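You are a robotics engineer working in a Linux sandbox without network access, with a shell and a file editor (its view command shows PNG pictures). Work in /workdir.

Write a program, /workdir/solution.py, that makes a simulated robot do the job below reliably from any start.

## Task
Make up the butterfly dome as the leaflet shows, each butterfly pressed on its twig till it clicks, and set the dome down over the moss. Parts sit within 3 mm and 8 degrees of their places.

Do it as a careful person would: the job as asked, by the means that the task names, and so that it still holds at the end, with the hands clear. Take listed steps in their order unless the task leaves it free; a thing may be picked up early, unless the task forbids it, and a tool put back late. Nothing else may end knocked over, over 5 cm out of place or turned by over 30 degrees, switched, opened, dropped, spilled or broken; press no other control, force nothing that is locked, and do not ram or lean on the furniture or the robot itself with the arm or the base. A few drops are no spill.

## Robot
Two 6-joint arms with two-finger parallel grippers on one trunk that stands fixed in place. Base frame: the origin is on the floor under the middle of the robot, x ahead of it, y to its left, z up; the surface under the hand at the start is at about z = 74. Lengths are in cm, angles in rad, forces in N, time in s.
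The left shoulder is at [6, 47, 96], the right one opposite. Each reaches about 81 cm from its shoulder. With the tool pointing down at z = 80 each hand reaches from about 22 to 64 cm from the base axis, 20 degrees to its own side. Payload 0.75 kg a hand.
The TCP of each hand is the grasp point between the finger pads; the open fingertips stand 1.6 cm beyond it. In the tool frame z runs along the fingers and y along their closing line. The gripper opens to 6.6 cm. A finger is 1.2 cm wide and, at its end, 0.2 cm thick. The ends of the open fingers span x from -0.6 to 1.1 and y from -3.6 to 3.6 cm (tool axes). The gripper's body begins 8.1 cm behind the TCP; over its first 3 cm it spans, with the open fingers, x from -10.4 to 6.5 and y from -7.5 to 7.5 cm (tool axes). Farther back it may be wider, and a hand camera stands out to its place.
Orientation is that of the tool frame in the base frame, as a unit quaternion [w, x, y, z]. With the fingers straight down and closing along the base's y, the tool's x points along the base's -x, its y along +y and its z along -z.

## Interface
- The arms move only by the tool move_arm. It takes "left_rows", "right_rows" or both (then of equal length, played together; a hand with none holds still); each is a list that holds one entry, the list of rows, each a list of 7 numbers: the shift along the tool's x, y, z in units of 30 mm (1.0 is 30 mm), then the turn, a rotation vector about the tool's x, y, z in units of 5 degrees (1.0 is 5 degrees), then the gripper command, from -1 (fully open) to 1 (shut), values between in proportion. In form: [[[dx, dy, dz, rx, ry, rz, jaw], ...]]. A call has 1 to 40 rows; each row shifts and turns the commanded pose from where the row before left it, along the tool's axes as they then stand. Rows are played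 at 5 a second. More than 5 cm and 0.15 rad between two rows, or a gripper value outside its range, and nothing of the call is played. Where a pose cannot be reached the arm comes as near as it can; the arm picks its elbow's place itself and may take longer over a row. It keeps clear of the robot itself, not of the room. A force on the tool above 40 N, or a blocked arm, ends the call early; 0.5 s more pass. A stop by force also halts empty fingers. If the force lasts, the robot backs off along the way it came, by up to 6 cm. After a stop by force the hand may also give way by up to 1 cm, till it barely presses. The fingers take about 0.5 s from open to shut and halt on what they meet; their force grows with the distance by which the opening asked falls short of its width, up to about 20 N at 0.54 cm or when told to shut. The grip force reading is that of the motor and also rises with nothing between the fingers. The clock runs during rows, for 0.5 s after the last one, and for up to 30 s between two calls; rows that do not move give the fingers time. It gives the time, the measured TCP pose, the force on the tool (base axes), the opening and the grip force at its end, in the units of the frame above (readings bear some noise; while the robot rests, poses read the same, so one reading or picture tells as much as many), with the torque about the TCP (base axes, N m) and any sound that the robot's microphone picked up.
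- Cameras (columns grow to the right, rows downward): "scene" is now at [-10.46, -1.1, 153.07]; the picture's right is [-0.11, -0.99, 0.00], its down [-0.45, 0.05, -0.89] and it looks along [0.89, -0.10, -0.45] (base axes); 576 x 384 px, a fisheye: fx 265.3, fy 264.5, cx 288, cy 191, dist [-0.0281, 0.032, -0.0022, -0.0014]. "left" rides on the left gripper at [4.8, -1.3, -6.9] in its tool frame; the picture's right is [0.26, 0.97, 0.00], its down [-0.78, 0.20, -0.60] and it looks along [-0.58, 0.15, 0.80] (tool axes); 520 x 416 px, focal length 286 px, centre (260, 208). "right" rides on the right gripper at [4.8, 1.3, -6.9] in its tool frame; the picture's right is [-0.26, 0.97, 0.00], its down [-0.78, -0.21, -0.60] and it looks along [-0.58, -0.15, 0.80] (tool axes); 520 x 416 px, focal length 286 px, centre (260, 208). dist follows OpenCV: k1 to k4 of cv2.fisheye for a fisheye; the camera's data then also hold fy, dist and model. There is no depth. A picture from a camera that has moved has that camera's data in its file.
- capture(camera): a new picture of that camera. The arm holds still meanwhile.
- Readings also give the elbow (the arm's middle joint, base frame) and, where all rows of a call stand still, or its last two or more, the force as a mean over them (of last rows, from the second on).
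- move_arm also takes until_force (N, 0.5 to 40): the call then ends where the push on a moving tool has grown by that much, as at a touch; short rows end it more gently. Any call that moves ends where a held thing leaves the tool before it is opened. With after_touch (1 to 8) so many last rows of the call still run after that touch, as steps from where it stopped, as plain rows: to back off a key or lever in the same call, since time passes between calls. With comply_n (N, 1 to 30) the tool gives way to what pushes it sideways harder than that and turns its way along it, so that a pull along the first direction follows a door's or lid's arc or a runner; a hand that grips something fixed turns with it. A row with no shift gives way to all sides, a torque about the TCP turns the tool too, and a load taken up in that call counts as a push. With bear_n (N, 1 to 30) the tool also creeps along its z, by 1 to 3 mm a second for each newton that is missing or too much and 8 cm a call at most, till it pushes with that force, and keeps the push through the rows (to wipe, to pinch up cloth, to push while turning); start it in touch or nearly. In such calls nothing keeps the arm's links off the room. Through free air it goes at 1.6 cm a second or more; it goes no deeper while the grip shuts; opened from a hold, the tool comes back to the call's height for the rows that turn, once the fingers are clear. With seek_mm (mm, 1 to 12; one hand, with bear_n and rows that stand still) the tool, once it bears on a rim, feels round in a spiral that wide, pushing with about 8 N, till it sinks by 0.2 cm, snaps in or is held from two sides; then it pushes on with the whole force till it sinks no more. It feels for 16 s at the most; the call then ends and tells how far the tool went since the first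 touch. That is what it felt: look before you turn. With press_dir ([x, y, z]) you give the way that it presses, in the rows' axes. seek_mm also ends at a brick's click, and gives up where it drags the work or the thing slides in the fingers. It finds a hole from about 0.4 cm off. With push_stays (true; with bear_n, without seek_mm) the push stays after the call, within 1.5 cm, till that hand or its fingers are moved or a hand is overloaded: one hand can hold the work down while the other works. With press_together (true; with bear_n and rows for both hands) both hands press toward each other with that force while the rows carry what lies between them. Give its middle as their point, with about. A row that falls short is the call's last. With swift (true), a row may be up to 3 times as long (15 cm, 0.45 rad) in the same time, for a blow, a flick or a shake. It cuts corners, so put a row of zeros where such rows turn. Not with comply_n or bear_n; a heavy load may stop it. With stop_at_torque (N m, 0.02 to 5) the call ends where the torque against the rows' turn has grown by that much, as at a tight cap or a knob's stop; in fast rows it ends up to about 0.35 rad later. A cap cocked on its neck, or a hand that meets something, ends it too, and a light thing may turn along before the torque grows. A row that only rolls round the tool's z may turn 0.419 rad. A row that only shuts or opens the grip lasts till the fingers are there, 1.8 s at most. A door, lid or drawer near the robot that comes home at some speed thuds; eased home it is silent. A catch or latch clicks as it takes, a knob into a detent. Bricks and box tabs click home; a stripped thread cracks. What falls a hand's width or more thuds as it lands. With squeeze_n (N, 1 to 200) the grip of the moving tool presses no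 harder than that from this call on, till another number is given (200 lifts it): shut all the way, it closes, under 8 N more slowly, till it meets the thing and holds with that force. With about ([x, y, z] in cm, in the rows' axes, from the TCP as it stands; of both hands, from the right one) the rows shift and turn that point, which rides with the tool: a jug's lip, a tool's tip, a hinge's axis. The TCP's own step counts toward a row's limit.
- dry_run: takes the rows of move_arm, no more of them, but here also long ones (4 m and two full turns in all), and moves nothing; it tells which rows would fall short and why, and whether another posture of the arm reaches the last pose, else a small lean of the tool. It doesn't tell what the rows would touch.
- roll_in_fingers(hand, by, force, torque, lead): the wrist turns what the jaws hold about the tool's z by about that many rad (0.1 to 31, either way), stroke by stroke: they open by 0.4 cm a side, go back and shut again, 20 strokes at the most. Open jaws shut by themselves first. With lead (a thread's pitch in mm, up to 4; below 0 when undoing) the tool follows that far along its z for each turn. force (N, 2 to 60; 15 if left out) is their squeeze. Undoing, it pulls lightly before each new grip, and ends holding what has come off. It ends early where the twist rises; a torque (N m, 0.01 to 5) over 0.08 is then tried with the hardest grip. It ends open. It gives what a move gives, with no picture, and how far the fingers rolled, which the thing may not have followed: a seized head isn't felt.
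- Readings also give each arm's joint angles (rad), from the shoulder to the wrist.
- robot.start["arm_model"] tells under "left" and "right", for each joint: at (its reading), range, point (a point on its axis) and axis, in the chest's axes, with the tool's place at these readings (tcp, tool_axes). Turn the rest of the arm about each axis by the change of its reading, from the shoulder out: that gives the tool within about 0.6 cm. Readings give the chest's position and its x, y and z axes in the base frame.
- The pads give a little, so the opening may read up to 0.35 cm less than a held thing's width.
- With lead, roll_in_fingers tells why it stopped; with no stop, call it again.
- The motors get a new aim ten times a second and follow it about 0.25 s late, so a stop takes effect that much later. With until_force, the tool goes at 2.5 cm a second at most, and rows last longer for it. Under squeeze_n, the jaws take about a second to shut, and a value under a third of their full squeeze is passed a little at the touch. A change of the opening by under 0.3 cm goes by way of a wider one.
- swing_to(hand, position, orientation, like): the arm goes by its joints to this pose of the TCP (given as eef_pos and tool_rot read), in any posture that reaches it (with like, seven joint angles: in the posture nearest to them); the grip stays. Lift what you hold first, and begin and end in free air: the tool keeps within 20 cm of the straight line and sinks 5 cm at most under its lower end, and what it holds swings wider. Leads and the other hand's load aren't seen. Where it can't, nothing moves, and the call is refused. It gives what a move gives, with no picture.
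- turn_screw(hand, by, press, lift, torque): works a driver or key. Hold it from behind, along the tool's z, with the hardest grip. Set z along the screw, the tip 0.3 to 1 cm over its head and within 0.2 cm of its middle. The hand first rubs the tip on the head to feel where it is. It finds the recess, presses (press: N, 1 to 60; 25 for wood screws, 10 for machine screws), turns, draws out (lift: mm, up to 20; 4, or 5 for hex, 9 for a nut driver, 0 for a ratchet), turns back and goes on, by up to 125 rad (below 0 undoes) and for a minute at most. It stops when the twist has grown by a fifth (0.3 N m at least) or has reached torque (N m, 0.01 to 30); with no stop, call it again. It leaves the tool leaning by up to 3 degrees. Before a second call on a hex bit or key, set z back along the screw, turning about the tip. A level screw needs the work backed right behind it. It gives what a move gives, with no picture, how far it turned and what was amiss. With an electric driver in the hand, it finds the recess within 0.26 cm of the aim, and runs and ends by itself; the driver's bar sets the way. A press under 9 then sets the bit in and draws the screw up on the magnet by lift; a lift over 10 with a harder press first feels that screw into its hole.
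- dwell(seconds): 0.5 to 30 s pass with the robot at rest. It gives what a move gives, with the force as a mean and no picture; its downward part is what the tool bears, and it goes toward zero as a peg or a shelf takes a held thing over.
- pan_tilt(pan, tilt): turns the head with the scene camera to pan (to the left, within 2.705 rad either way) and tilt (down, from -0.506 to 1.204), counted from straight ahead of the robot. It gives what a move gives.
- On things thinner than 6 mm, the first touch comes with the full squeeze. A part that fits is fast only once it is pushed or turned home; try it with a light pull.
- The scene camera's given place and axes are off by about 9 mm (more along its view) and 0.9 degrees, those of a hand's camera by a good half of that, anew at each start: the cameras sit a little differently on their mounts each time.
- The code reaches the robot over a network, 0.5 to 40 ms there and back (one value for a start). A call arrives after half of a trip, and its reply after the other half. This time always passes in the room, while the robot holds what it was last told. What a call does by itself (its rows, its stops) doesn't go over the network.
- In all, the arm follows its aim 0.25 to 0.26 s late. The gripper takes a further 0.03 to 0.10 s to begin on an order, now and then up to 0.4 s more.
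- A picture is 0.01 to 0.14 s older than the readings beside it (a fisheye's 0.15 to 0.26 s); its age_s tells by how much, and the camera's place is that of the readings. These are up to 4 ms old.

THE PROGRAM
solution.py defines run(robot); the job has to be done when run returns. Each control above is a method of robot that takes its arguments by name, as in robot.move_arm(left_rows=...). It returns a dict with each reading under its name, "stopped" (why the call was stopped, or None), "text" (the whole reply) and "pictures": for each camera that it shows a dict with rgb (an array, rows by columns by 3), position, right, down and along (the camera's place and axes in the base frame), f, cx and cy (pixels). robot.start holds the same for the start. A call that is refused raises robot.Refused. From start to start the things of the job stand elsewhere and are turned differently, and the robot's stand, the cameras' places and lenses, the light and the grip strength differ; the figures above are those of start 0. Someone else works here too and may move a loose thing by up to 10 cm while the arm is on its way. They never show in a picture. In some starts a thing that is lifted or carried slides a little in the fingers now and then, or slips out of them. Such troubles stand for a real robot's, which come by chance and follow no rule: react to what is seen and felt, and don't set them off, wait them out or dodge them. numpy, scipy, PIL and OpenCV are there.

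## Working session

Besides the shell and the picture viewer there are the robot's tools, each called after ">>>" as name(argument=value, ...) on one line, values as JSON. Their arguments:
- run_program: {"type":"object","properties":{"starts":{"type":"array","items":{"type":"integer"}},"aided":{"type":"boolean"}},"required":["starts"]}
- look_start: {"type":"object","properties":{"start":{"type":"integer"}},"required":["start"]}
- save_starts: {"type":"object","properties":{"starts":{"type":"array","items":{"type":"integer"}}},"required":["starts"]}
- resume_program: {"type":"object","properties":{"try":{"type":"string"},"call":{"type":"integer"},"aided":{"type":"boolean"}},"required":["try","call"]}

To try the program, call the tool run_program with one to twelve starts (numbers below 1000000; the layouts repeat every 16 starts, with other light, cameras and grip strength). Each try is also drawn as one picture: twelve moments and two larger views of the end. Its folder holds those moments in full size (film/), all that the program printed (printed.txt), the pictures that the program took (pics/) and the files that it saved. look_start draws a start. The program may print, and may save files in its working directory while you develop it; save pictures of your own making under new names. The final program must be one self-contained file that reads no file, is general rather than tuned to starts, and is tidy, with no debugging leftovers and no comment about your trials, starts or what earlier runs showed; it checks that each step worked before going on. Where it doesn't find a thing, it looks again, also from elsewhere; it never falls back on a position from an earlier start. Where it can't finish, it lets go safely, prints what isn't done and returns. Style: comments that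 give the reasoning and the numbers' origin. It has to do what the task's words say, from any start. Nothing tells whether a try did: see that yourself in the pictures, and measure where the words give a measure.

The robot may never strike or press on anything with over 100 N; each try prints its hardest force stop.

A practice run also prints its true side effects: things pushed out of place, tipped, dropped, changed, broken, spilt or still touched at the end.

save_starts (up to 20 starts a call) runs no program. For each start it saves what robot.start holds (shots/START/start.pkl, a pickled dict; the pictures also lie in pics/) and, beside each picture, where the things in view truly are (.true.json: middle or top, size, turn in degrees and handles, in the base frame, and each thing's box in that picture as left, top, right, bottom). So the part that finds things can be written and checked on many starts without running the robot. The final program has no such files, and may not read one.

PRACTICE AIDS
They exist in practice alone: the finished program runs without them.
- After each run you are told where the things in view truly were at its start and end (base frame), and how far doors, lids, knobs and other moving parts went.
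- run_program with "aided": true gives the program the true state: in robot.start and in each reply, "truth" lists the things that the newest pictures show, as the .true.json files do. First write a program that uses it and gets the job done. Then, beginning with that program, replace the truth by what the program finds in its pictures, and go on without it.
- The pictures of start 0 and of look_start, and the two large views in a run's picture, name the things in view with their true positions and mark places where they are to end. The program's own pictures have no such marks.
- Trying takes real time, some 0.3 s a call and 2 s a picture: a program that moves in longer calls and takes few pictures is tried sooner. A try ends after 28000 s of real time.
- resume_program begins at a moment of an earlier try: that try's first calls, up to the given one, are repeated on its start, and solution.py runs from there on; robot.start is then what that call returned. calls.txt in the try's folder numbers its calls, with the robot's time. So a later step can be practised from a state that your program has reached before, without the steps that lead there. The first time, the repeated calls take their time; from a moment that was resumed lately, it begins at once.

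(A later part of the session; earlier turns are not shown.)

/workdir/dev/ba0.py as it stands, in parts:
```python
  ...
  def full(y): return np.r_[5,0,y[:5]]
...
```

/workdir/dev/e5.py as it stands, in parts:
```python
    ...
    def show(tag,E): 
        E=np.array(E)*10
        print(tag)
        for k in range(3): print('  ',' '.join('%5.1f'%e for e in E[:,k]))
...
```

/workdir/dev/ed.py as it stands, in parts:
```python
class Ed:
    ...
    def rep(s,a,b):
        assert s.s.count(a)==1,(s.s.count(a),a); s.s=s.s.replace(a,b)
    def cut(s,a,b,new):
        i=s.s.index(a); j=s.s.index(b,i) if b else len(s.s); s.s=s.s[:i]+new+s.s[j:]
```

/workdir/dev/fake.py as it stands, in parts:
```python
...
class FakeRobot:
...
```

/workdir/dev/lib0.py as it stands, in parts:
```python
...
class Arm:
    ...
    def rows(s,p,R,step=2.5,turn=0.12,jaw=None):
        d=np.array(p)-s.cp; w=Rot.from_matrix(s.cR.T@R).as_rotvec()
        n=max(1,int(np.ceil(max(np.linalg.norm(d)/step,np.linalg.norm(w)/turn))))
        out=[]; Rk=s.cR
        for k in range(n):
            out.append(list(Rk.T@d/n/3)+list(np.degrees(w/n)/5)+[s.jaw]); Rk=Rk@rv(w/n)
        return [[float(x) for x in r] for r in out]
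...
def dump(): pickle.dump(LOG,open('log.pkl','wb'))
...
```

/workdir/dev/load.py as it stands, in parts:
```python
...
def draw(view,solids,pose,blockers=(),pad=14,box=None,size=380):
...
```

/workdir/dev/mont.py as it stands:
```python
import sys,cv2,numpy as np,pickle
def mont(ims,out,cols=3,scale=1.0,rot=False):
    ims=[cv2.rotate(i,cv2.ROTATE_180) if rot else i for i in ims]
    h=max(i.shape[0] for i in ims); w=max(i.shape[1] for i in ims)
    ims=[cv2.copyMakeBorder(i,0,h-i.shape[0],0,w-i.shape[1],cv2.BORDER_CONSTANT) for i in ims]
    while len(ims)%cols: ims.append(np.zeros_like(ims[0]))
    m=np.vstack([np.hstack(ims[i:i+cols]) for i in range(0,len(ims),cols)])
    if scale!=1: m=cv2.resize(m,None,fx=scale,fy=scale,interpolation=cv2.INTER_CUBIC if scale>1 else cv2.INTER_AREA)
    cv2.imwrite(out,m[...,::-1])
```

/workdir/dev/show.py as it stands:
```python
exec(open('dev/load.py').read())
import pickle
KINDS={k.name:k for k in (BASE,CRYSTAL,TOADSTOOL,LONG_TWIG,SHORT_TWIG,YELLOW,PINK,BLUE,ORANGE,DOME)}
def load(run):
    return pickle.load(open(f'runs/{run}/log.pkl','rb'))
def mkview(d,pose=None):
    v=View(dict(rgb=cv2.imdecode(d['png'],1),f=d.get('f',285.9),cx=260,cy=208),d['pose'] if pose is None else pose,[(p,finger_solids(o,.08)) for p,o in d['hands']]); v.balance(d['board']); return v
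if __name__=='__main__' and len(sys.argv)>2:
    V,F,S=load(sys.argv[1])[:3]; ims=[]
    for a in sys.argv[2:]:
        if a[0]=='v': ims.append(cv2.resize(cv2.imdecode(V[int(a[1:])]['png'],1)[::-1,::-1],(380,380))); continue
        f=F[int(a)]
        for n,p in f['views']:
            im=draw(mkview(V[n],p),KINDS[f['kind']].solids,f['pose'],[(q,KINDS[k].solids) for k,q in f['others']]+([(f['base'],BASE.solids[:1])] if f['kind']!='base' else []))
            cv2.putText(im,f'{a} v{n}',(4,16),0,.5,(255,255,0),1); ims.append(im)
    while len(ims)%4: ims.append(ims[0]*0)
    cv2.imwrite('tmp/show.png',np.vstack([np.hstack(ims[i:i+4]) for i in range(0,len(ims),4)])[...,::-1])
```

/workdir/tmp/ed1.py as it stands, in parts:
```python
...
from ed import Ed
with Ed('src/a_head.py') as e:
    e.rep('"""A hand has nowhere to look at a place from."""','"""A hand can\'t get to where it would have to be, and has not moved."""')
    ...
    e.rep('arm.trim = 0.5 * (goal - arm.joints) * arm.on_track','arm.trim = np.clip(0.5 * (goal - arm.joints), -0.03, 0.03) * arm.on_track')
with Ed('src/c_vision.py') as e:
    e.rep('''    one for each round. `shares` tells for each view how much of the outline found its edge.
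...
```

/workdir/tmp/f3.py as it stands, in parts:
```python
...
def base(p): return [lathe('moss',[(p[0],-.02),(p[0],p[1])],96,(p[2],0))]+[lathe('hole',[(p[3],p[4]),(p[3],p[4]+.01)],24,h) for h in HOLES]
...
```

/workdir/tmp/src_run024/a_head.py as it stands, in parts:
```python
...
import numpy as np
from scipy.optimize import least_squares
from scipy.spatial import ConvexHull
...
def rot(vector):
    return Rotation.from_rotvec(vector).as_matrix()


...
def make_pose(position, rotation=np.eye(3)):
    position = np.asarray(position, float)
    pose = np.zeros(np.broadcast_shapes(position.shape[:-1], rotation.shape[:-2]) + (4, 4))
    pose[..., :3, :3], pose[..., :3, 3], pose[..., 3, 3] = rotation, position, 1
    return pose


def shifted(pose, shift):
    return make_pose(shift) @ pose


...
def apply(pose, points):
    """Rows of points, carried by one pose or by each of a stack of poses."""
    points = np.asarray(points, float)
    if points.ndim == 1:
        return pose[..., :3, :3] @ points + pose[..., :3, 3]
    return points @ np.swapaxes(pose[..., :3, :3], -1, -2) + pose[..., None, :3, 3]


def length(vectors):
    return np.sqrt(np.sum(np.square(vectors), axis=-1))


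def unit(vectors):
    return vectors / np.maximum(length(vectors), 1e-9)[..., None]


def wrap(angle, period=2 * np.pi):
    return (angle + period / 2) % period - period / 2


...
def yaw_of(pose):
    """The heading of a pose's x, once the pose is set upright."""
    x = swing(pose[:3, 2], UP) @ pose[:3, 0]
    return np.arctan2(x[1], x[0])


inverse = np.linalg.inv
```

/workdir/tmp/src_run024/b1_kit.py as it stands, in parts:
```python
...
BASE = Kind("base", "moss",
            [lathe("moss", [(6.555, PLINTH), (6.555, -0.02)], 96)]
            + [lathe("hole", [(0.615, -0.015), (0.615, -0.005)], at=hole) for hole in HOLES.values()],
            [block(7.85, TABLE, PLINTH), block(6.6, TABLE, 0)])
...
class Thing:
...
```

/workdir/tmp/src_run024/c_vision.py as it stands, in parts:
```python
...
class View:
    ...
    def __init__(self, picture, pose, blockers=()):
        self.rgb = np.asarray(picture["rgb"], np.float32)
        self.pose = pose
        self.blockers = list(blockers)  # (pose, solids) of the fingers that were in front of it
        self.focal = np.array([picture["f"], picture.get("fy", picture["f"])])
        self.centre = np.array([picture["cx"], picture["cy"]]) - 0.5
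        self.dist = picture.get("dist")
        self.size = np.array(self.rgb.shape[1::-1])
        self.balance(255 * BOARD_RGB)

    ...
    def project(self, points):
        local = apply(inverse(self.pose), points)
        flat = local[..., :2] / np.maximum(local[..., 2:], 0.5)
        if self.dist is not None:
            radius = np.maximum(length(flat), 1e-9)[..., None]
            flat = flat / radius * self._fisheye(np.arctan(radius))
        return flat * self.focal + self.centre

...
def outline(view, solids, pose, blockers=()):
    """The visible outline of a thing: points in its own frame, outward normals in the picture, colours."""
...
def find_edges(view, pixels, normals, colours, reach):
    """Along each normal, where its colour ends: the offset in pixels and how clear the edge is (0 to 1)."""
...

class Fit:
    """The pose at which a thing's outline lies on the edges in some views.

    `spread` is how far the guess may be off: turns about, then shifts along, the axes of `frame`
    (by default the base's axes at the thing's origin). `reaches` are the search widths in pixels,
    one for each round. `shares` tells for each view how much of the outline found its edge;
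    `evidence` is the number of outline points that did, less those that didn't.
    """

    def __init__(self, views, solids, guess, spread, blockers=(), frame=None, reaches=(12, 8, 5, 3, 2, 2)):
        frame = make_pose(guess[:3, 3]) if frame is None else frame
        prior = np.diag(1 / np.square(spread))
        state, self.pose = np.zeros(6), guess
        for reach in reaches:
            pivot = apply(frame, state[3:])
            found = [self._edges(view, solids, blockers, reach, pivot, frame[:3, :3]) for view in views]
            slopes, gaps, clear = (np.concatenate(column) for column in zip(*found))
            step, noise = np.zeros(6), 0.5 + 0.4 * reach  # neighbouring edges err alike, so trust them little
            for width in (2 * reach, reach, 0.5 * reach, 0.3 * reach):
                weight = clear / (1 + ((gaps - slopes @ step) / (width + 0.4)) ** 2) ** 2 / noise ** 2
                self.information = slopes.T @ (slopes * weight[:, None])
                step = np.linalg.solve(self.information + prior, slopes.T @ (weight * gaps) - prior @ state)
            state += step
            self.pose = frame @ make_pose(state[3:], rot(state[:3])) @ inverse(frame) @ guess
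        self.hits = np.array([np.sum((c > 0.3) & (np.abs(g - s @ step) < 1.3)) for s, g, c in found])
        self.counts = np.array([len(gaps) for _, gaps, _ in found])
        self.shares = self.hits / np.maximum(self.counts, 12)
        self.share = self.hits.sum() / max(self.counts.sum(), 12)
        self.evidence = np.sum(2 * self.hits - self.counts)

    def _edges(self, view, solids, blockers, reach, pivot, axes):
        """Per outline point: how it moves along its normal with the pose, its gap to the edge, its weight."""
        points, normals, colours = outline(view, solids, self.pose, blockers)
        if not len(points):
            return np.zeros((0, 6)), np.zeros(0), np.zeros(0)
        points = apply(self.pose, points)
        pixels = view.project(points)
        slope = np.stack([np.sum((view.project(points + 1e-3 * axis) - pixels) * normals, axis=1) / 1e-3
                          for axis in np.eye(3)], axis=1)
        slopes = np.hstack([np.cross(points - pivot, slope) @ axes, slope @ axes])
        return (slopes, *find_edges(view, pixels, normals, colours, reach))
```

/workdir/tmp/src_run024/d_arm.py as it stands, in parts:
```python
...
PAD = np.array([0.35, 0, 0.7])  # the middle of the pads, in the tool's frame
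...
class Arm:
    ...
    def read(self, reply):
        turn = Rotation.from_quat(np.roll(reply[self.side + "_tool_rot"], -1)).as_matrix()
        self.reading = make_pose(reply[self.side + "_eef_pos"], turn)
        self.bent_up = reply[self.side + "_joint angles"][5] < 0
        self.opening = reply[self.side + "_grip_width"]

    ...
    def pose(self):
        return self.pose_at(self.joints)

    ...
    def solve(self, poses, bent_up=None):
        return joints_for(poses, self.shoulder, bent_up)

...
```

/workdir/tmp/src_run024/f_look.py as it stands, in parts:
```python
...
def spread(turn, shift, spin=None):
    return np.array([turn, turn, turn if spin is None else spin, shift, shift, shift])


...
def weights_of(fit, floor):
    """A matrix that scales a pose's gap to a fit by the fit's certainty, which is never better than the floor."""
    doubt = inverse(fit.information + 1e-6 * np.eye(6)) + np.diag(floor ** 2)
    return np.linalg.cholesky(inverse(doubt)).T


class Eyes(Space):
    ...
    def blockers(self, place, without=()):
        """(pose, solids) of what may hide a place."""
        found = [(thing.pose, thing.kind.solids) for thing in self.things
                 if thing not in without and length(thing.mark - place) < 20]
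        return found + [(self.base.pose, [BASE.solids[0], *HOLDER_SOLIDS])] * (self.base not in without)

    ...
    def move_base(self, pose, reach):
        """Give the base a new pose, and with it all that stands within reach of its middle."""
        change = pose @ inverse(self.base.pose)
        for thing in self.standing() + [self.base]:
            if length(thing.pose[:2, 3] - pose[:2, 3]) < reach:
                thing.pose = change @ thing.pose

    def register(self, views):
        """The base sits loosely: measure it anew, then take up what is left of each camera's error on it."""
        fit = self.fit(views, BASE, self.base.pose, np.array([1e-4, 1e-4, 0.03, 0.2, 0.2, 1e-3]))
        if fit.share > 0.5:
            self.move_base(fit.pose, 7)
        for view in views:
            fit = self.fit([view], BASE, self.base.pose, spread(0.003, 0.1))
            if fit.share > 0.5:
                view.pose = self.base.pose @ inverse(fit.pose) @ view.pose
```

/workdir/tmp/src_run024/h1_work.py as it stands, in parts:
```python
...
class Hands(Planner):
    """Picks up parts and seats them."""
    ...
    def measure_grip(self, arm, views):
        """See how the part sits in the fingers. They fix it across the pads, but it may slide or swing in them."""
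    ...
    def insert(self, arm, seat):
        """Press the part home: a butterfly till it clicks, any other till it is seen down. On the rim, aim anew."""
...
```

```bash
cd /workdir && cat dev/search.py dev/load.py dev/fake.py dev/plans.py dev/ed.py; python3 - <<'E'
import pickle
V,F=pickle.load(open('runs/022_start18/log.pkl','rb'))[:2]
print(V[40]['truth'][:2])
E
```

```text
import sys; args=sys.argv[1:]; sys.argv=sys.argv[:1]
exec(open('dev/show.py').read()); from fake import *
def setup(run,idx=range(16)):
    L=load(run); V,F=L[:2]; b=Hands(FakeRobot(0)); b.base=Thing(BASE,L[3] if len(L)>3 and L[3] is not None else F[0]['base'])
    return b,[mkview(V[i]) for i in idx],[t for i in idx for t in V[i]['truth']]
if __name__=='__main__':
  for run in args:
    b,views,T=setup(run); t0=time.time(); n=[0]; rec=b.recognise
    def r(*a): n[0]+=1; return rec(*a)
    b.recognise=r
    b.search(views); print(run,'missing',[k.name for k in b.missing()],n,'%.0fs'%(time.time()-t0))
    shift=b.base.pose[:3,3]-[t['centre'] for t in T if 'mossy' in t['name']][0]-[0,0,1.15]; out=[]
    for th in b.things:
        k=th.kind; c=apply(th.pose,(k.corners.min(0)+k.corners.max(0))/2)-shift
        t=min((t for t in T if k.name in t['name'] and 'board' not in t['name'] and 'leaflet' not in t['name']),key=lambda t:length(t['centre']-c))
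        dy=wrap(np.degrees(yaw_of(th.pose))-t['yaw']-90,k.symmetry) if k.symmetry and t['tilt']<10 else 0
        out.append('%s %.0f %.0f/%d %.0f'%(k.name[:2],10*length(c-t['centre']),np.degrees(lean_of(th.pose)),t['tilt'],dy))
    print('  ',' | '.join(out),flush=True)
import sys,glob,time; sys.path.insert(0,'dev')
from mont import *
for f in sorted(glob.glob('src/*.py')): exec(open(f).read())
np.set_printoptions(precision=2, suppress=True, linewidth=220)
def draw(view,solids,pose,blockers=(),pad=14,box=None,size=380):
    pts,n,c=outline(view,solids,pose,blockers); uv=view.project(apply(pose,pts)); g,cl=find_edges(view,uv,n,c,2) if len(pts) else ([],[])
    allp=view.project(apply(pose,np.concatenate([s.corners for s in solids]))) if box is None else np.array(box)
    allp=np.clip(allp,0,view.size)
    mid=(allp.min(0)+allp.max(0))/2; z=size/(np.ptp(allp,axis=0).max()+2*pad)
    A=np.array([[-z,0,size/2+z*mid[0]],[0,-z,size/2+z*mid[1]]])
    im=cv2.warpAffine((255*(view.rgb/255)**.75).astype(np.uint8),A,(size,size),flags=cv2.INTER_CUBIC)
    for p,gg,k in zip(uv,g,cl):
        q=A@[*p,1]; cv2.circle(im,(int(round(q[0])),int(round(q[1]))),1,(0,255,255) if k>.3 and abs(gg)<1.3 else (255,0,255),-1)
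    return im
import pickle
class FakeRobot:
    class Refused(Exception): pass
    def __init__(s,n=0): s.start=pickle.load(open(f'shots/{n}/start.pkl','rb'))
import sys; args=sys.argv[1:]; sys.argv=sys.argv[:1]
exec(open('dev/show.py').read()); from fake import *
sys.path.insert(0,'tmp'); from truth import truth
BX={0:(49.5,3.5),4:(49.5,3.5),5:(49.5,3.5),1:(54.5,-1.5),2:(49.5,-1.5),10:(49.5,-1.5),12:(49.5,-1.5),14:(49.5,-1.5),3:(49.5,-6.5),6:(44.5,3.5),9:(44.5,3.5),7:(44.5,-1.5),13:(44.5,-1.5),8:(39.5,-1.5),11:(49.5,-11.5),15:(59.5,-1.5)}
def world(n,cls=None):
    b=(cls or Hands)(FakeRobot(n)); b.base=Thing(BASE,make_pose([*BX[n],77.45]))
    add=lambda k,x,y,z:b.things.append(Thing(k,b.base.pose@make_pose([x,y,z])))
    for k,x in ((LONG_TWIG,-10.5),(SHORT_TWIG,-4.5),(LONG_TWIG,1.5),(SHORT_TWIG,7.5)): add(k,x,16,-2.25)
    for k,x,y in ((YELLOW,-11.9,-15),(ORANGE,-11.9,-23.5),(BLUE,-4.4,-15),(PINK,-4.4,-23.5)): add(k,x,y,-1.35)
    add(DOME,7.3,-20,-2.4)
    for t in truth(n):
        if t['name'] in('toadstool','crystal point'):
            k=KINDS[t['name'].split()[0]]; R=about(2,(t['yaw']+90)*DEG)@about(1,t['tilt']*DEG)@about(2,30*DEG*(k is CRYSTAL and t['tilt']>0)); b.things.append(Thing(k,make_pose(t['centre']-R@(k.corners.min(0)+k.corners.max(0))/2,R)))
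    return b
if __name__=='__main__':
  for n in map(int,args or range(16)):
    b=world(n); seats=leaflet(); out=[]
    for seat in seats:
        t0=time.time(); c=[b.plan(t,seat) for t in b.things if t.kind is seat.kind and t not in [s.thing for s in seats]]
        if not c: out.append('?'); continue
        m=max(c,key=lambda x:x.merit); thing=m.thing
        d=lambda m:'%.2f %s%.0f'%(m.merit,m.arm.side[0],np.degrees(np.arctan2(-m.hold[2,0],-m.hold[2,2])))+(lambda r:'' if r>.08 else '!%.0f'%(100*r))(slack(m.arm.solve(m.thing.pose@m.hold)))
        out.append(seat.kind.name[:2]+' '+d(m))
        if m.seat is not seat:
            thing.pose=b.goal(m.seat); out[-1]+=' VIA %s lean %.0f %s (%.0fs)'%(m.seat.pose[:2,3].round(),np.degrees(lean_of(thing.pose)),d(b.plan(thing,seat)),time.time()-t0)
        thing.pose=b.goal(seat); seat.thing=thing
    print(n,' | '.join(out),flush=True)
class Ed:
    def __init__(s,p): s.p=p; s.s=open(p).read()
    def __enter__(s): return s
    def __exit__(s,t,*a):
        if t is None: open(s.p,'w').write(s.s)
    def rep(s,a,b):
        assert s.s.count(a)==1,(s.s.count(a),a); s.s=s.s.replace(a,b)
    def cut(s,a,b,new):
        i=s.s.index(a); j=s.s.index(b,i) if b else len(s.s); s.s=s.s[:i]+new+s.s[j:]
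[{'name': 'toadstool', 'centre': [66.1, 15.3, 76.1], 'size': [2.5, 2.5, 4.2], 'yaw': -103.0, 'tilt': 0, 'foot_top_z': [74.0, 78.3]}, {'name': 'toadstool', 'centre': [49.3, -1.5, 78.3], 'size': [2.5, 2.5, 4.2], 'yaw': 136.0, 'tilt': 0, 'foot_top_z': [76.2, 80.5]}]
```

```bash
cd /workdir && sed -i "s#glob.glob('src/\*.py')#glob.glob(__import__('os').environ.get('SRC','src')+'/*.py')#" dev/load.py && cat > dev/rewatch.py <<'E'
# replay the watches of logged runs with the present code: error of the held part against the truth, and shares
import sys; args=sys.argv[1:]; sys.argv=sys.argv[:1]
exec(open('dev/show.py').read()); from fake import *
class A: holds=True
ALL=[]
for run in args:
    V,F=load(run)[:2]; rows=[]
    for i,f in enumerate(F):
        if f['kind']!='base' or len(f['views'])!=2: continue
        g=next((g for g in F[i+1:i+5] if g['kind']!='base'),None)
        if not g or 'frame' not in g['opts'] or len(g['views'])!=2: continue
        b=Hands(FakeRobot(0)); b.base=Thing(BASE,f['guess']); k=KINDS[g['kind']]
        b.things=[Thing(KINDS[n],p) for n,p in f['others']]
        a=A(); a.load=min((t for t in b.things if t.kind is k),key=lambda t:length((t.pose-g['guess'])[:3,3])); b.arms[0].load=a.load
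        a.pose=g['opts']['frame']@make_pose(-PAD); a.grip=inverse(a.pose)@g['guess']
        views=[mkview(V[n],V[n]['pose']) for n,p in f['views']]
        fits=[]; fit0=b.fit
        def fit(*x,**y): fits.append(fit0(*x,**y)); return fits[-1]
        b.fit=fit; b.register(views); n0=len(fits)
        try: b.measure_grip(a,views)
        except Failed: continue
        ft=min(fits[n0:],key=lambda q:length((q.pose-a.load.pose)[:3,3]))
        T=[t for n,_ in f['views'] for t in V[n]['truth']]; tb=[t for t in T if 'mossy' in t['name']]; tt=[t for t in T if k.name in t['name'] and 'board' not in t['name'] and 'leaf' not in t['name']]
        e=np.full(3,np.nan); dy=np.nan
        if tb and tt:
            c=apply(a.load.pose,(k.corners.min(0)+k.corners.max(0))/2)-b.base.pose[:3,3]+tb[0]['centre']+[0,0,1.15]
            t=min(tt,key=lambda t:length(t['centre']-c)); e=c-t['centre']
            if k.symmetry: dy=wrap(np.degrees(yaw_of(a.load.pose)-yaw_of(b.base.pose))-t['yaw']+tb[0]['yaw'],k.symmetry)
        rows.append((list(KINDS).index(k.name),*e,dy,*ft.shares,len(fits)-n0>1,i))
    R=np.array(rows); ALL.append(R); ok=np.isfinite(R[:,1])
    if ok.any(): R[:,1:3]-=np.nanmedian(R[:,1:3],axis=0)
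    print(run,len(R),'lateral rms %.3f >.2: %d'%(np.sqrt(np.mean(np.minimum(length(R[ok,1:3]),.4)**2)) if ok.any() else 0,np.sum(length(R[ok,1:3])>.2)),'shares',R[:,5:7].mean(0),'min<.4:',np.sum(R[:,5:7].min(1)<.4),'wide',int(R[:,7].sum()),flush=True)
pickle.dump(dict(zip(args,ALL)),open('tmp/rewatch_%s.pkl'%__import__('os').environ.get('TAG','x'),'wb'))
R=np.vstack(ALL)
for j,n in enumerate(KINDS):
    r=R[(R[:,0]==j)&np.isfinite(R[:,1])]
    if len(r): print('%-17s'%n,len(r),'med',np.median(r[:,1:4],0),'q90',np.quantile(np.abs(r[:,1:4]-np.median(r[:,1:4],0)),.9,axis=0),'yaw q90 %.1f'%np.quantile(np.abs(r[:,4]),.9),'shares',r[:,5:7].mean(0))
E
RUNS="021_start11 021_start12 021_start15 021_start3 022_start11 022_start13 022_start18 022_start22 022_start25 022_start35 022_start39 024_start70 024_start71"; echo $RUNS > tmp/watchruns; ls -d runs/021*; time OMP_NUM_THREADS=1 SRC=tmp/src_run024 TAG=old python3 dev/rewatch.py $RUNS
```

```text
runs/021_start0
runs/021_start1
runs/021_start11
runs/021_start12
runs/021_start13
runs/021_start14
runs/021_start15
runs/021_start3
runs/021_start7
runs/021_start8
021_start11 229 lateral rms 0.114 >.2: 18 shares [0.79 0.73] min<.4: 10 wide 107
021_start12 12 lateral rms 0.062 >.2: 0 shares [0.81 0.58] min<.4: 1 wide 3
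021_start15 44 lateral rms 0.150 >.2: 6 shares [0.72 0.68] min<.4: 1 wide 14
021_start3 44 lateral rms 0.093 >.2: 1 shares [0.79 0.78] min<.4: 1 wide 4
022_start11 36 lateral rms 0.084 >.2: 1 shares [0.81 0.65] min<.4: 1 wide 10
022_start13 62 lateral rms 0.170 >.2: 12 shares [0.7  0.57] min<.4: 14 wide 38
022_start18 34 lateral rms 0.104 >.2: 2 shares [0.78 0.7 ] min<.4: 3 wide 9
022_start22 31 lateral rms 0.144 >.2: 5 shares [0.81 0.52] min<.4: 10 wide 16
022_start25 36 lateral rms 0.141 >.2: 6 shares [0.81 0.59] min<.4: 3 wide 13
022_start35 38 lateral rms 0.138 >.2: 5 shares [0.76 0.6 ] min<.4: 6 wide 16
022_start39 38 lateral rms 0.202 >.2: 13 shares [0.77 0.53] min<.4: 13 wide 19
024_start70 63 lateral rms 0.000 >.2: 0 shares [0.81 0.53] min<.4: 20 wide 35
024_start71 34 lateral rms 0.000 >.2: 0 shares [0.85 0.64] min<.4: 7 wide 10
crystal           64 med [0.01 0.03 0.02] q90 [0.08 0.1  0.06] yaw q90 2.9 shares [0.75 0.7 ]
toadstool         270 med [-0.01 -0.    0.02] q90 [0.12 0.14 0.08] yaw q90 nan shares [0.77 0.75]
long twig         82 med [0.07 0.02 0.02] q90 [0.19 0.26 0.1 ] yaw q90 nan shares [0.75 0.48]
short twig        73 med [ 0.05 -0.03  0.01] q90 [0.14 0.14 0.11] yaw q90 nan shares [0.78 0.5 ]
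yellow butterfly  20 med [-0.07  0.04 -0.01] q90 [0.08 0.06 0.04] yaw q90 2.0 shares [0.84 0.73]
pink butterfly    20 med [-0.03  0.02 -0.01] q90 [0.1  0.05 0.07] yaw q90 1.6 shares [0.84 0.79]
blue butterfly    20 med [-0.07 -0.   -0.02] q90 [0.1  0.16 0.09] yaw q90 1.4 shares [0.86 0.73]
orange butterfly  18 med [-0.03  0.04 -0.03] q90 [0.1  0.28 0.08] yaw q90 2.2 shares [0.71 0.75]
dome              37 med [-0.02 -0.02 -0.04] q90 [0.12 0.13 0.07] yaw q90 nan shares [0.84 0.58]
real	5m0.491s
user	4m58.237s
sys	0m1.879s
```

```bash
cd /workdir && python3 - <<'E'
import sys; sys.path.insert(0,'dev')
from ed import Ed
with Ed('src/c_vision.py') as e:
    e.rep('''        self.pose = pose
        self.blockers = list(blockers)  # (pose, solids) of the fingers that were in front of it
''','''        self.pose = pose
        self.doubt = 0.25 ** 2 * np.eye(3)  # the covariance of its place, as a calibrated arm gives it
        self.blockers = list(blockers)  # (pose, solids) of the fingers that were in front of it
''')
    e.cut('class Fit:','    def _edges','''class Fit:
    """The pose at which a thing's outline lies on the edges in some views.

    `spread` is how far the guess may be off: turns about, then shifts along, the axes of `frame`
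    (by default the base's axes at the thing's origin). `reaches` are the search widths in pixels,
    one for each round. Views never quite agree, so each of several may see the thing shifted by its own
    drift. `shares` tells for each view how much of the outline found its edge; `evidence` is the number
    of outline points that did, less those that didn't.
    """

    def __init__(self, views, solids, guess, spread, blockers=(), frame=None, reaches=(12, 8, 5, 3, 2, 2)):
        frame = make_pose(guess[:3, 3]) if frame is None else frame
        # An outline tells its distance only as well as the thing's size is known, to some 3 %.
        depths = [0.03 * (guess[:3, 3] - view.pose[:3, 3]) for view in views]
        prior = inverse(block_diag(np.diag(np.square(spread)), *(
            view.doubt + np.outer(depth, depth) if views[1:] else 1e-9 * np.eye(3)
            for view, depth in zip(views, depths))))
        state, self.pose = np.zeros(len(prior)), guess
        self.drifts = state[6:].reshape(-1, 3)
        for reach in reaches:
            found = [self._edges(view, solids, blockers, reach, frame @ make_pose(state[3:6]), drift)
                     for view, drift in zip(views, self.drifts)]
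            slopes, drift_slopes, gaps, clear = zip(*found)
            slopes = np.hstack([np.vstack(slopes), block_diag(*drift_slopes)])
            owners = np.repeat(np.arange(len(views)), [len(some) for some in gaps])
            gaps, clear = np.concatenate(gaps), np.concatenate(clear)
            step, noise = np.zeros(len(state)), 0.5 + 0.4 * reach  # neighbouring edges err alike, so trust them little
            for width in (2 * reach, reach, 0.5 * reach, 0.3 * reach):
                weight = clear / (1 + ((gaps - slopes @ step) / (width + 0.4)) ** 2) ** 2 / noise ** 2
                self.information = slopes.T @ (slopes * weight[:, None])
                step = np.linalg.solve(self.information + prior, slopes.T @ (weight * gaps) - prior @ state)
            state += step
            self.pose = frame @ make_pose(state[3:6], rot(state[:3])) @ inverse(frame) @ guess
        doubt = inverse(self.information + prior)
        self.drift_doubts = [doubt[k:k + 3, k:k + 3] for k in range(6, len(state), 3)]
        self.hits = np.bincount(owners, (clear > 0.3) & (np.abs(gaps - slopes @ step) < 1.3), len(views))
        self.counts = np.bincount(owners, minlength=len(views))
        self.shares = self.hits / np.maximum(self.counts, 12)
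        self.share = self.hits.sum() / max(self.counts.sum(), 12)
        self.evidence = np.sum(2 * self.hits - self.counts)

''')
    e.cut('    def _edges',None,'''    def _edges(self, view, solids, blockers, reach, frame, drift):
        """Per outline point: how it moves along its normal with the pose and the drift, its gap, its weight."""
        points, normals, colours = outline(view, solids, shifted(self.pose, drift), blockers)
        if not len(points):
            return np.zeros((0, 6)), np.zeros((0, 3)), np.zeros(0), np.zeros(0)
        points = apply(self.pose, points)
        pixels = view.project(points + drift)
        slope = np.stack([np.sum((view.project(points + drift + 1e-3 * axis) - pixels) * normals, axis=1) / 1e-3
                          for axis in np.eye(3)], axis=1)
        slopes = np.hstack([np.cross(points - frame[:3, 3], slope) @ frame[:3, :3], slope @ frame[:3, :3]])
        return (slopes, slope, *find_edges(view, pixels, normals, colours, reach))
''')
with Ed('src/a_head.py') as e:
    e.rep('from scipy.optimize','from scipy.linalg import block_diag\nfrom scipy.optimize')
with Ed('src/f_look.py') as e:
    e.rep('inverse(fit.information + 1e-6','inverse(fit.information[:6, :6] + 1e-6')
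    e.cut('    def register',None,'''    def register(self, views):
        """The base sits loosely: place it anew by the first view, and then set all the views right by it."""
        fit = self.fit(views, BASE, self.base.pose, spread(1e-4, 1e-3, 0.03))
        seen = fit.shares > 0.5
        moved = fit.drifts[np.argmax(seen)] * [1, 1, 0]
        if seen.any():
            self.move_base(shifted(fit.pose, moved), 7)
        for view, drift, doubt in itertools.compress(zip(views, fit.drifts, fit.drift_doubts), seen):
            view.pose, view.doubt = shifted(view.pose, moved - drift), doubt + 0.03 ** 2 * np.eye(3)
''')
E
RUNS=$(cat tmp/watchruns); (OMP_NUM_THREADS=1 SRC=tmp/src_run024 python3 dev/search.py $(cd runs; ls -d 022_* 023_*) > tmp/search_old.txt 2>&1 &) ; time OMP_NUM_THREADS=1 TAG=new python3 dev/rewatch.py $RUNS
```

```text
021_start11 229 lateral rms 0.116 >.2: 10 shares [0.8  0.82] min<.4: 2 wide 30
021_start12 12 lateral rms 0.058 >.2: 0 shares [0.83 0.74] min<.4: 0 wide 1
021_start15 44 lateral rms 0.139 >.2: 5 shares [0.82 0.79] min<.4: 0 wide 4
021_start3 44 lateral rms 0.102 >.2: 2 shares [0.83 0.84] min<.4: 0 wide 2
022_start11 36 lateral rms 0.085 >.2: 0 shares [0.85 0.76] min<.4: 0 wide 0
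022_start13 62 lateral rms 0.128 >.2: 6 shares [0.71 0.66] min<.4: 4 wide 31
022_start18 34 lateral rms 0.094 >.2: 1 shares [0.8  0.77] min<.4: 2 wide 4
022_start22 31 lateral rms 0.101 >.2: 1 shares [0.82 0.71] min<.4: 1 wide 4
022_start25 36 lateral rms 0.116 >.2: 3 shares [0.84 0.74] min<.4: 1 wide 6
022_start35 38 lateral rms 0.103 >.2: 2 shares [0.79 0.72] min<.4: 2 wide 8
022_start39 38 lateral rms 0.136 >.2: 3 shares [0.79 0.64] min<.4: 9 wide 14
024_start70 63 lateral rms 0.000 >.2: 0 shares [0.83 0.7 ] min<.4: 5 wide 11
024_start71 34 lateral rms 0.000 >.2: 0 shares [0.87 0.76] min<.4: 1 wide 1
crystal           64 med [0.03 0.   0.06] q90 [0.08 0.12 0.08] yaw q90 3.0 shares [0.81 0.8 ]
toadstool         270 med [-0.02 -0.    0.08] q90 [0.11 0.14 0.09] yaw q90 nan shares [0.76 0.81]
long twig         82 med [ 0.07 -0.    0.18] q90 [0.1  0.15 0.12] yaw q90 nan shares [0.85 0.65]
short twig        73 med [ 0.04 -0.04  0.09] q90 [0.09 0.12 0.08] yaw q90 nan shares [0.83 0.64]
yellow butterfly  20 med [-0.05  0.01 -0.03] q90 [0.06 0.06 0.06] yaw q90 1.4 shares [0.84 0.86]
pink butterfly    20 med [ 0.    0.01 -0.05] q90 [0.08 0.05 0.06] yaw q90 1.0 shares [0.84 0.86]
blue butterfly    20 med [-0.05  0.02 -0.  ] q90 [0.1  0.12 0.11] yaw q90 1.5 shares [0.86 0.86]
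orange butterfly  18 med [-0.01  0.05 -0.02] q90 [0.08 0.19 0.05] yaw q90 1.6 shares [0.71 0.84]
dome              37 med [-0.03 -0.01 -0.03] q90 [0.14 0.14 0.11] yaw q90 nan shares [0.85 0.7 ]
real	2m49.653s
user	2m47.377s
sys	0m0.749s
```

```bash
cd /workdir && cat > dev/rew1.py <<'E'
# replay watches of one kind; print drifts, draw overlays
import sys; args=sys.argv[1:]; sys.argv=sys.argv[:1]
exec(open('dev/show.py').read()); from fake import *
class A: holds=True
def watches(run,name,every=1):
    V,F=load(run)[:2]; n_=0
    for i,f in enumerate(F):
        if f['kind']!='base' or len(f['views'])!=2: continue
        g=next((g for g in F[i+1:i+5] if g['kind']!='base'),None)
        if not g or 'frame' not in g['opts'] or len(g['views'])!=2 or name not in g['kind']: continue
        n_+=1
        if n_%every!=every//2: continue
        b=Hands(FakeRobot(0)); b.base=Thing(BASE,f['guess']); k=KINDS[g['kind']]
        b.things=[Thing(KINDS[n],p) for n,p in f['others']]
        a=A(); a.load=min((t for t in b.things if t.kind is k),key=lambda t:length((t.pose-g['guess'])[:3,3])); b.arms[0].load=a.load
        a.pose=g['opts']['frame']@make_pose(-PAD); a.grip=inverse(a.pose)@g['guess']
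        views=[mkview(V[n],V[n]['pose']) for n,p in f['views']]
        fits=[]; fit0=b.fit
        def fit(*x,**y): fits.append(fit0(*x,**y)); return fits[-1]
        b.fit=fit; b.register(views); n0=len(fits)
        try: b.measure_grip(a,views)
        except Failed: continue
        yield i,b,a,views,fits[0],min(fits[n0:],key=lambda q:length((q.pose-a.load.pose)[:3,3])),[t for n,_ in f['views'] for t in V[n]['truth']]
if __name__=='__main__' and args:
  ims=[]
  for run in args[2:]:
    for i,b,a,views,fb,ft,T in watches(run,args[0],int(args[1])):
        k=a.load.kind; rays=[unit(a.load.mark-v.pose[:3,3]) for v in views]
        print(run,i,'base',fb.shares,fb.drifts.ravel(),'sd',np.sqrt(np.diag(views[0].doubt)),'part',ft.shares,'along',np.array([d@r for d,r in zip(ft.drifts,rays)]),'z',ft.drifts[:,2],[t['size'] for t in T if k.name in t['name']][:1])
        for v,d in zip(views,ft.drifts): ims.append(draw(v,k.solids,shifted(ft.pose,d),b.blockers(a.load.mark,[a.load])))
  ims=ims[:12]
  while len(ims)%4: ims.append(ims[0]*0)
  cv2.imwrite('tmp/show.png',np.vstack([np.hstack(ims[i:i+4]) for i in range(0,len(ims),4)])[...,::-1])
E
OMP_NUM_THREADS=1 python3 dev/rew1.py "long twig" 7 022_start39 022_start22 022_start18 022_start25 022_start35 | cut -c1-230; cat tmp/search_old.txt | cut -c1-250 | head -50
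```

```text
022_start39 72 base [0.94 0.85] [-0.03 -0.07  0.06 -0.02 -0.01 -0.04] sd [0.04 0.03 0.03] part [0.86 0.4 ] along [0.5  0.29] z [-0.36 -0.15] [[1.3, 1.3, 9.4]]
022_start39 168 base [0.94 0.87] [-0.01 -0.06  0.    0.03 -0.01  0.02] sd [0.04 0.04 0.03] part [0.69 0.27] along [0.28 0.68] z [-0.17 -0.35] [[1.3, 1.3, 9.4]]
022_start22 68 base [0.92 0.69] [-0.05  0.    0.13  0.03  0.05  0.02] sd [0.03 0.03 0.03] part [0.82 0.79] along [0.33 0.98] z [-0.26 -0.7 ] [[1.3, 1.3, 9.4]]
022_start18 68 base [0.8  0.88] [-0.07  0.02  0.16 -0.03  0.05  0.03] sd [0.04 0.03 0.04] part [0.68 0.9 ] along [0.26 0.28] z [-0.18 -0.15] [[1.3, 1.3, 9.4]]
022_start25 76 base [0.97 0.81] [-0.05  0.01  0.07  0.08  0.04 -0.07] sd [0.06 0.03 0.05] part [0.9  0.73] along [0.22 0.64] z [-0.17 -0.35] [[1.3, 1.3, 9.4]]
022_start35 112 base [0.95 0.88] [-0.03 -0.07  0.01  0.02 -0.06 -0.05] sd [0.03 0.03 0.03] part [0.83 0.64] along [0.26 0.14] z [-0.2  -0.09] [[1.3, 1.3, 9.4]]
022_start11 missing ['crystal'] [26] 15s
   do 1 0/0 0 | to 1 0/0 0 | to 1 0/0 0 | lo 1 0/0 0 | sh 2 0/0 0 | sh 0 0/0 0 | lo 2 0/0 0 | ye 4 0/0 -0 | pi 2 0/0 -1 | bl 3 0/0 -1 | or 4 0/0 -1
022_start12 missing [] [17] 16s
   do 1 0/0 0 | cr 2 0/0 -0 | to 2 0/0 0 | to 3 0/0 0 | lo 2 0/0 0 | sh 3 0/0 0 | sh 3 0/0 0 | lo 3 0/0 0 | ye 3 0/0 -0 | pi 2 0/0 -0 | bl 3 0/0 -0 | or 3 0/0 0
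022_start13 missing [] [18] 16s
   do 5 0/0 0 | cr 3 0/0 -7 | to 4 0/0 0 | to 4 89/94 0 | lo 3 0/0 0 | sh 3 0/0 0 | sh 3 0/0 0 | lo 3 0/0 0 | ye 5 0/0 -1 | pi 5 0/0 -1 | bl 5 0/0 -1 | or 5 0/0 -0
022_start18 missing [] [19] 16s
   do 1 0/0 0 | cr 1 0/0 3 | to 2 0/0 0 | to 2 0/0 0 | lo 1 0/0 0 | sh 1 0/0 0 | sh 1 0/0 0 | lo 1 0/0 0 | ye 2 0/0 -0 | pi 2 0/0 -0 | bl 2 0/0 -0 | or 1 0/0 0
022_start20 missing [] [19] 14s
   do 3 0/0 0 | cr 3 0/0 4 | to 4 0/0 0 | to 2 0/0 0 | lo 3 1/0 0 | sh 3 0/0 0 | sh 3 0/0 0 | lo 2 0/0 0 | ye 1 0/0 1 | pi 1 0/0 0 | bl 0 0/0 0 | or 3 0/0 0
022_start21 missing [] [16] 14s
   do 2 0/0 0 | cr 3 0/0 3 | to 3 1/0 0 | to 4 0/0 0 | lo 4 1/0 0 | sh 4 0/0 0 | sh 3 0/0 0 | lo 3 0/0 0 | ye 1 0/0 1 | pi 1 0/0 0 | bl 1 0/0 -0 | or 2 0/0 1
022_start22 missing [] [14] 14s
   do 2 0/0 0 | cr 1 0/0 -1 | to 1 0/0 0 | to 2 0/0 0 | lo 2 0/0 0 | sh 2 0/0 0 | sh 1 0/0 0 | lo 2 0/0 0 | ye 3 0/0 -1 | pi 4 0/0 -1 | bl 4 0/0 -1 | or 4 0/0 -0
022_start25 missing [] [16] 14s
   do 2 0/0 0 | cr 4 0/0 2 | to 4 0/0 0 | to 3 0/0 0 | sh 2 0/0 0 | sh 3 0/0 0 | lo 3 0/0 0 | lo 2 0/0 0 | ye 1 0/0 1 | pi 2 0/0 0 | bl 1 0/0 -0 | or 2 0/0 1
022_start26 missing [] [15] 15s
   do 1 0/0 0 | cr 1 0/0 1 | to 3 0/0 0 | to 2 0/0 0 | sh 2 0/0 0 | lo 1 0/0 0 | sh 2 0/0 0 | lo 2 0/0 0 | ye 2 0/0 -1 | pi 2 0/0 -1 | bl 2 0/0 -1 | or 3 0/0 -0
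022_start35 missing [] [16] 15s
   do 1 0/0 0 | cr 1 0/0 -5 | to 2 75/77 0 | to 5 0/0 0 | lo 1 0/0 0 | sh 1 0/0 0 | sh 2 0/0 0 | lo 1 1/0 0 | ye 3 0/0 -0 | pi 1 0/0 0 | bl 0 0/0 -0 | or 4 0/0 -0
022_start39 missing [] [18] 17s
   do 5 0/0 0 | cr 4 88/87 0 | to 4 0/0 0 | to 3 0/0 0 | sh 2 0/0 0 | lo 2 1/0 0 | sh 10 0/0 0 | lo 3 0/0 0 | ye 5 0/0 1 | pi 4 0/0 1 | bl 2 0/0 1 | or 5 0/0 1
022_start47 missing [] [17] 15s
   do 2 0/0 0 | cr 3 0/0 -1 | to 2 0/0 0 | to 3 0/0 0 | lo 2 0/0 0 | sh 2 0/0 0 | sh 2 0/0 0 | lo 2 0/0 0 | ye 3 0/0 0 | pi 2 0/0 -0 | bl 2 0/0 3 | or 3 0/0 0
```

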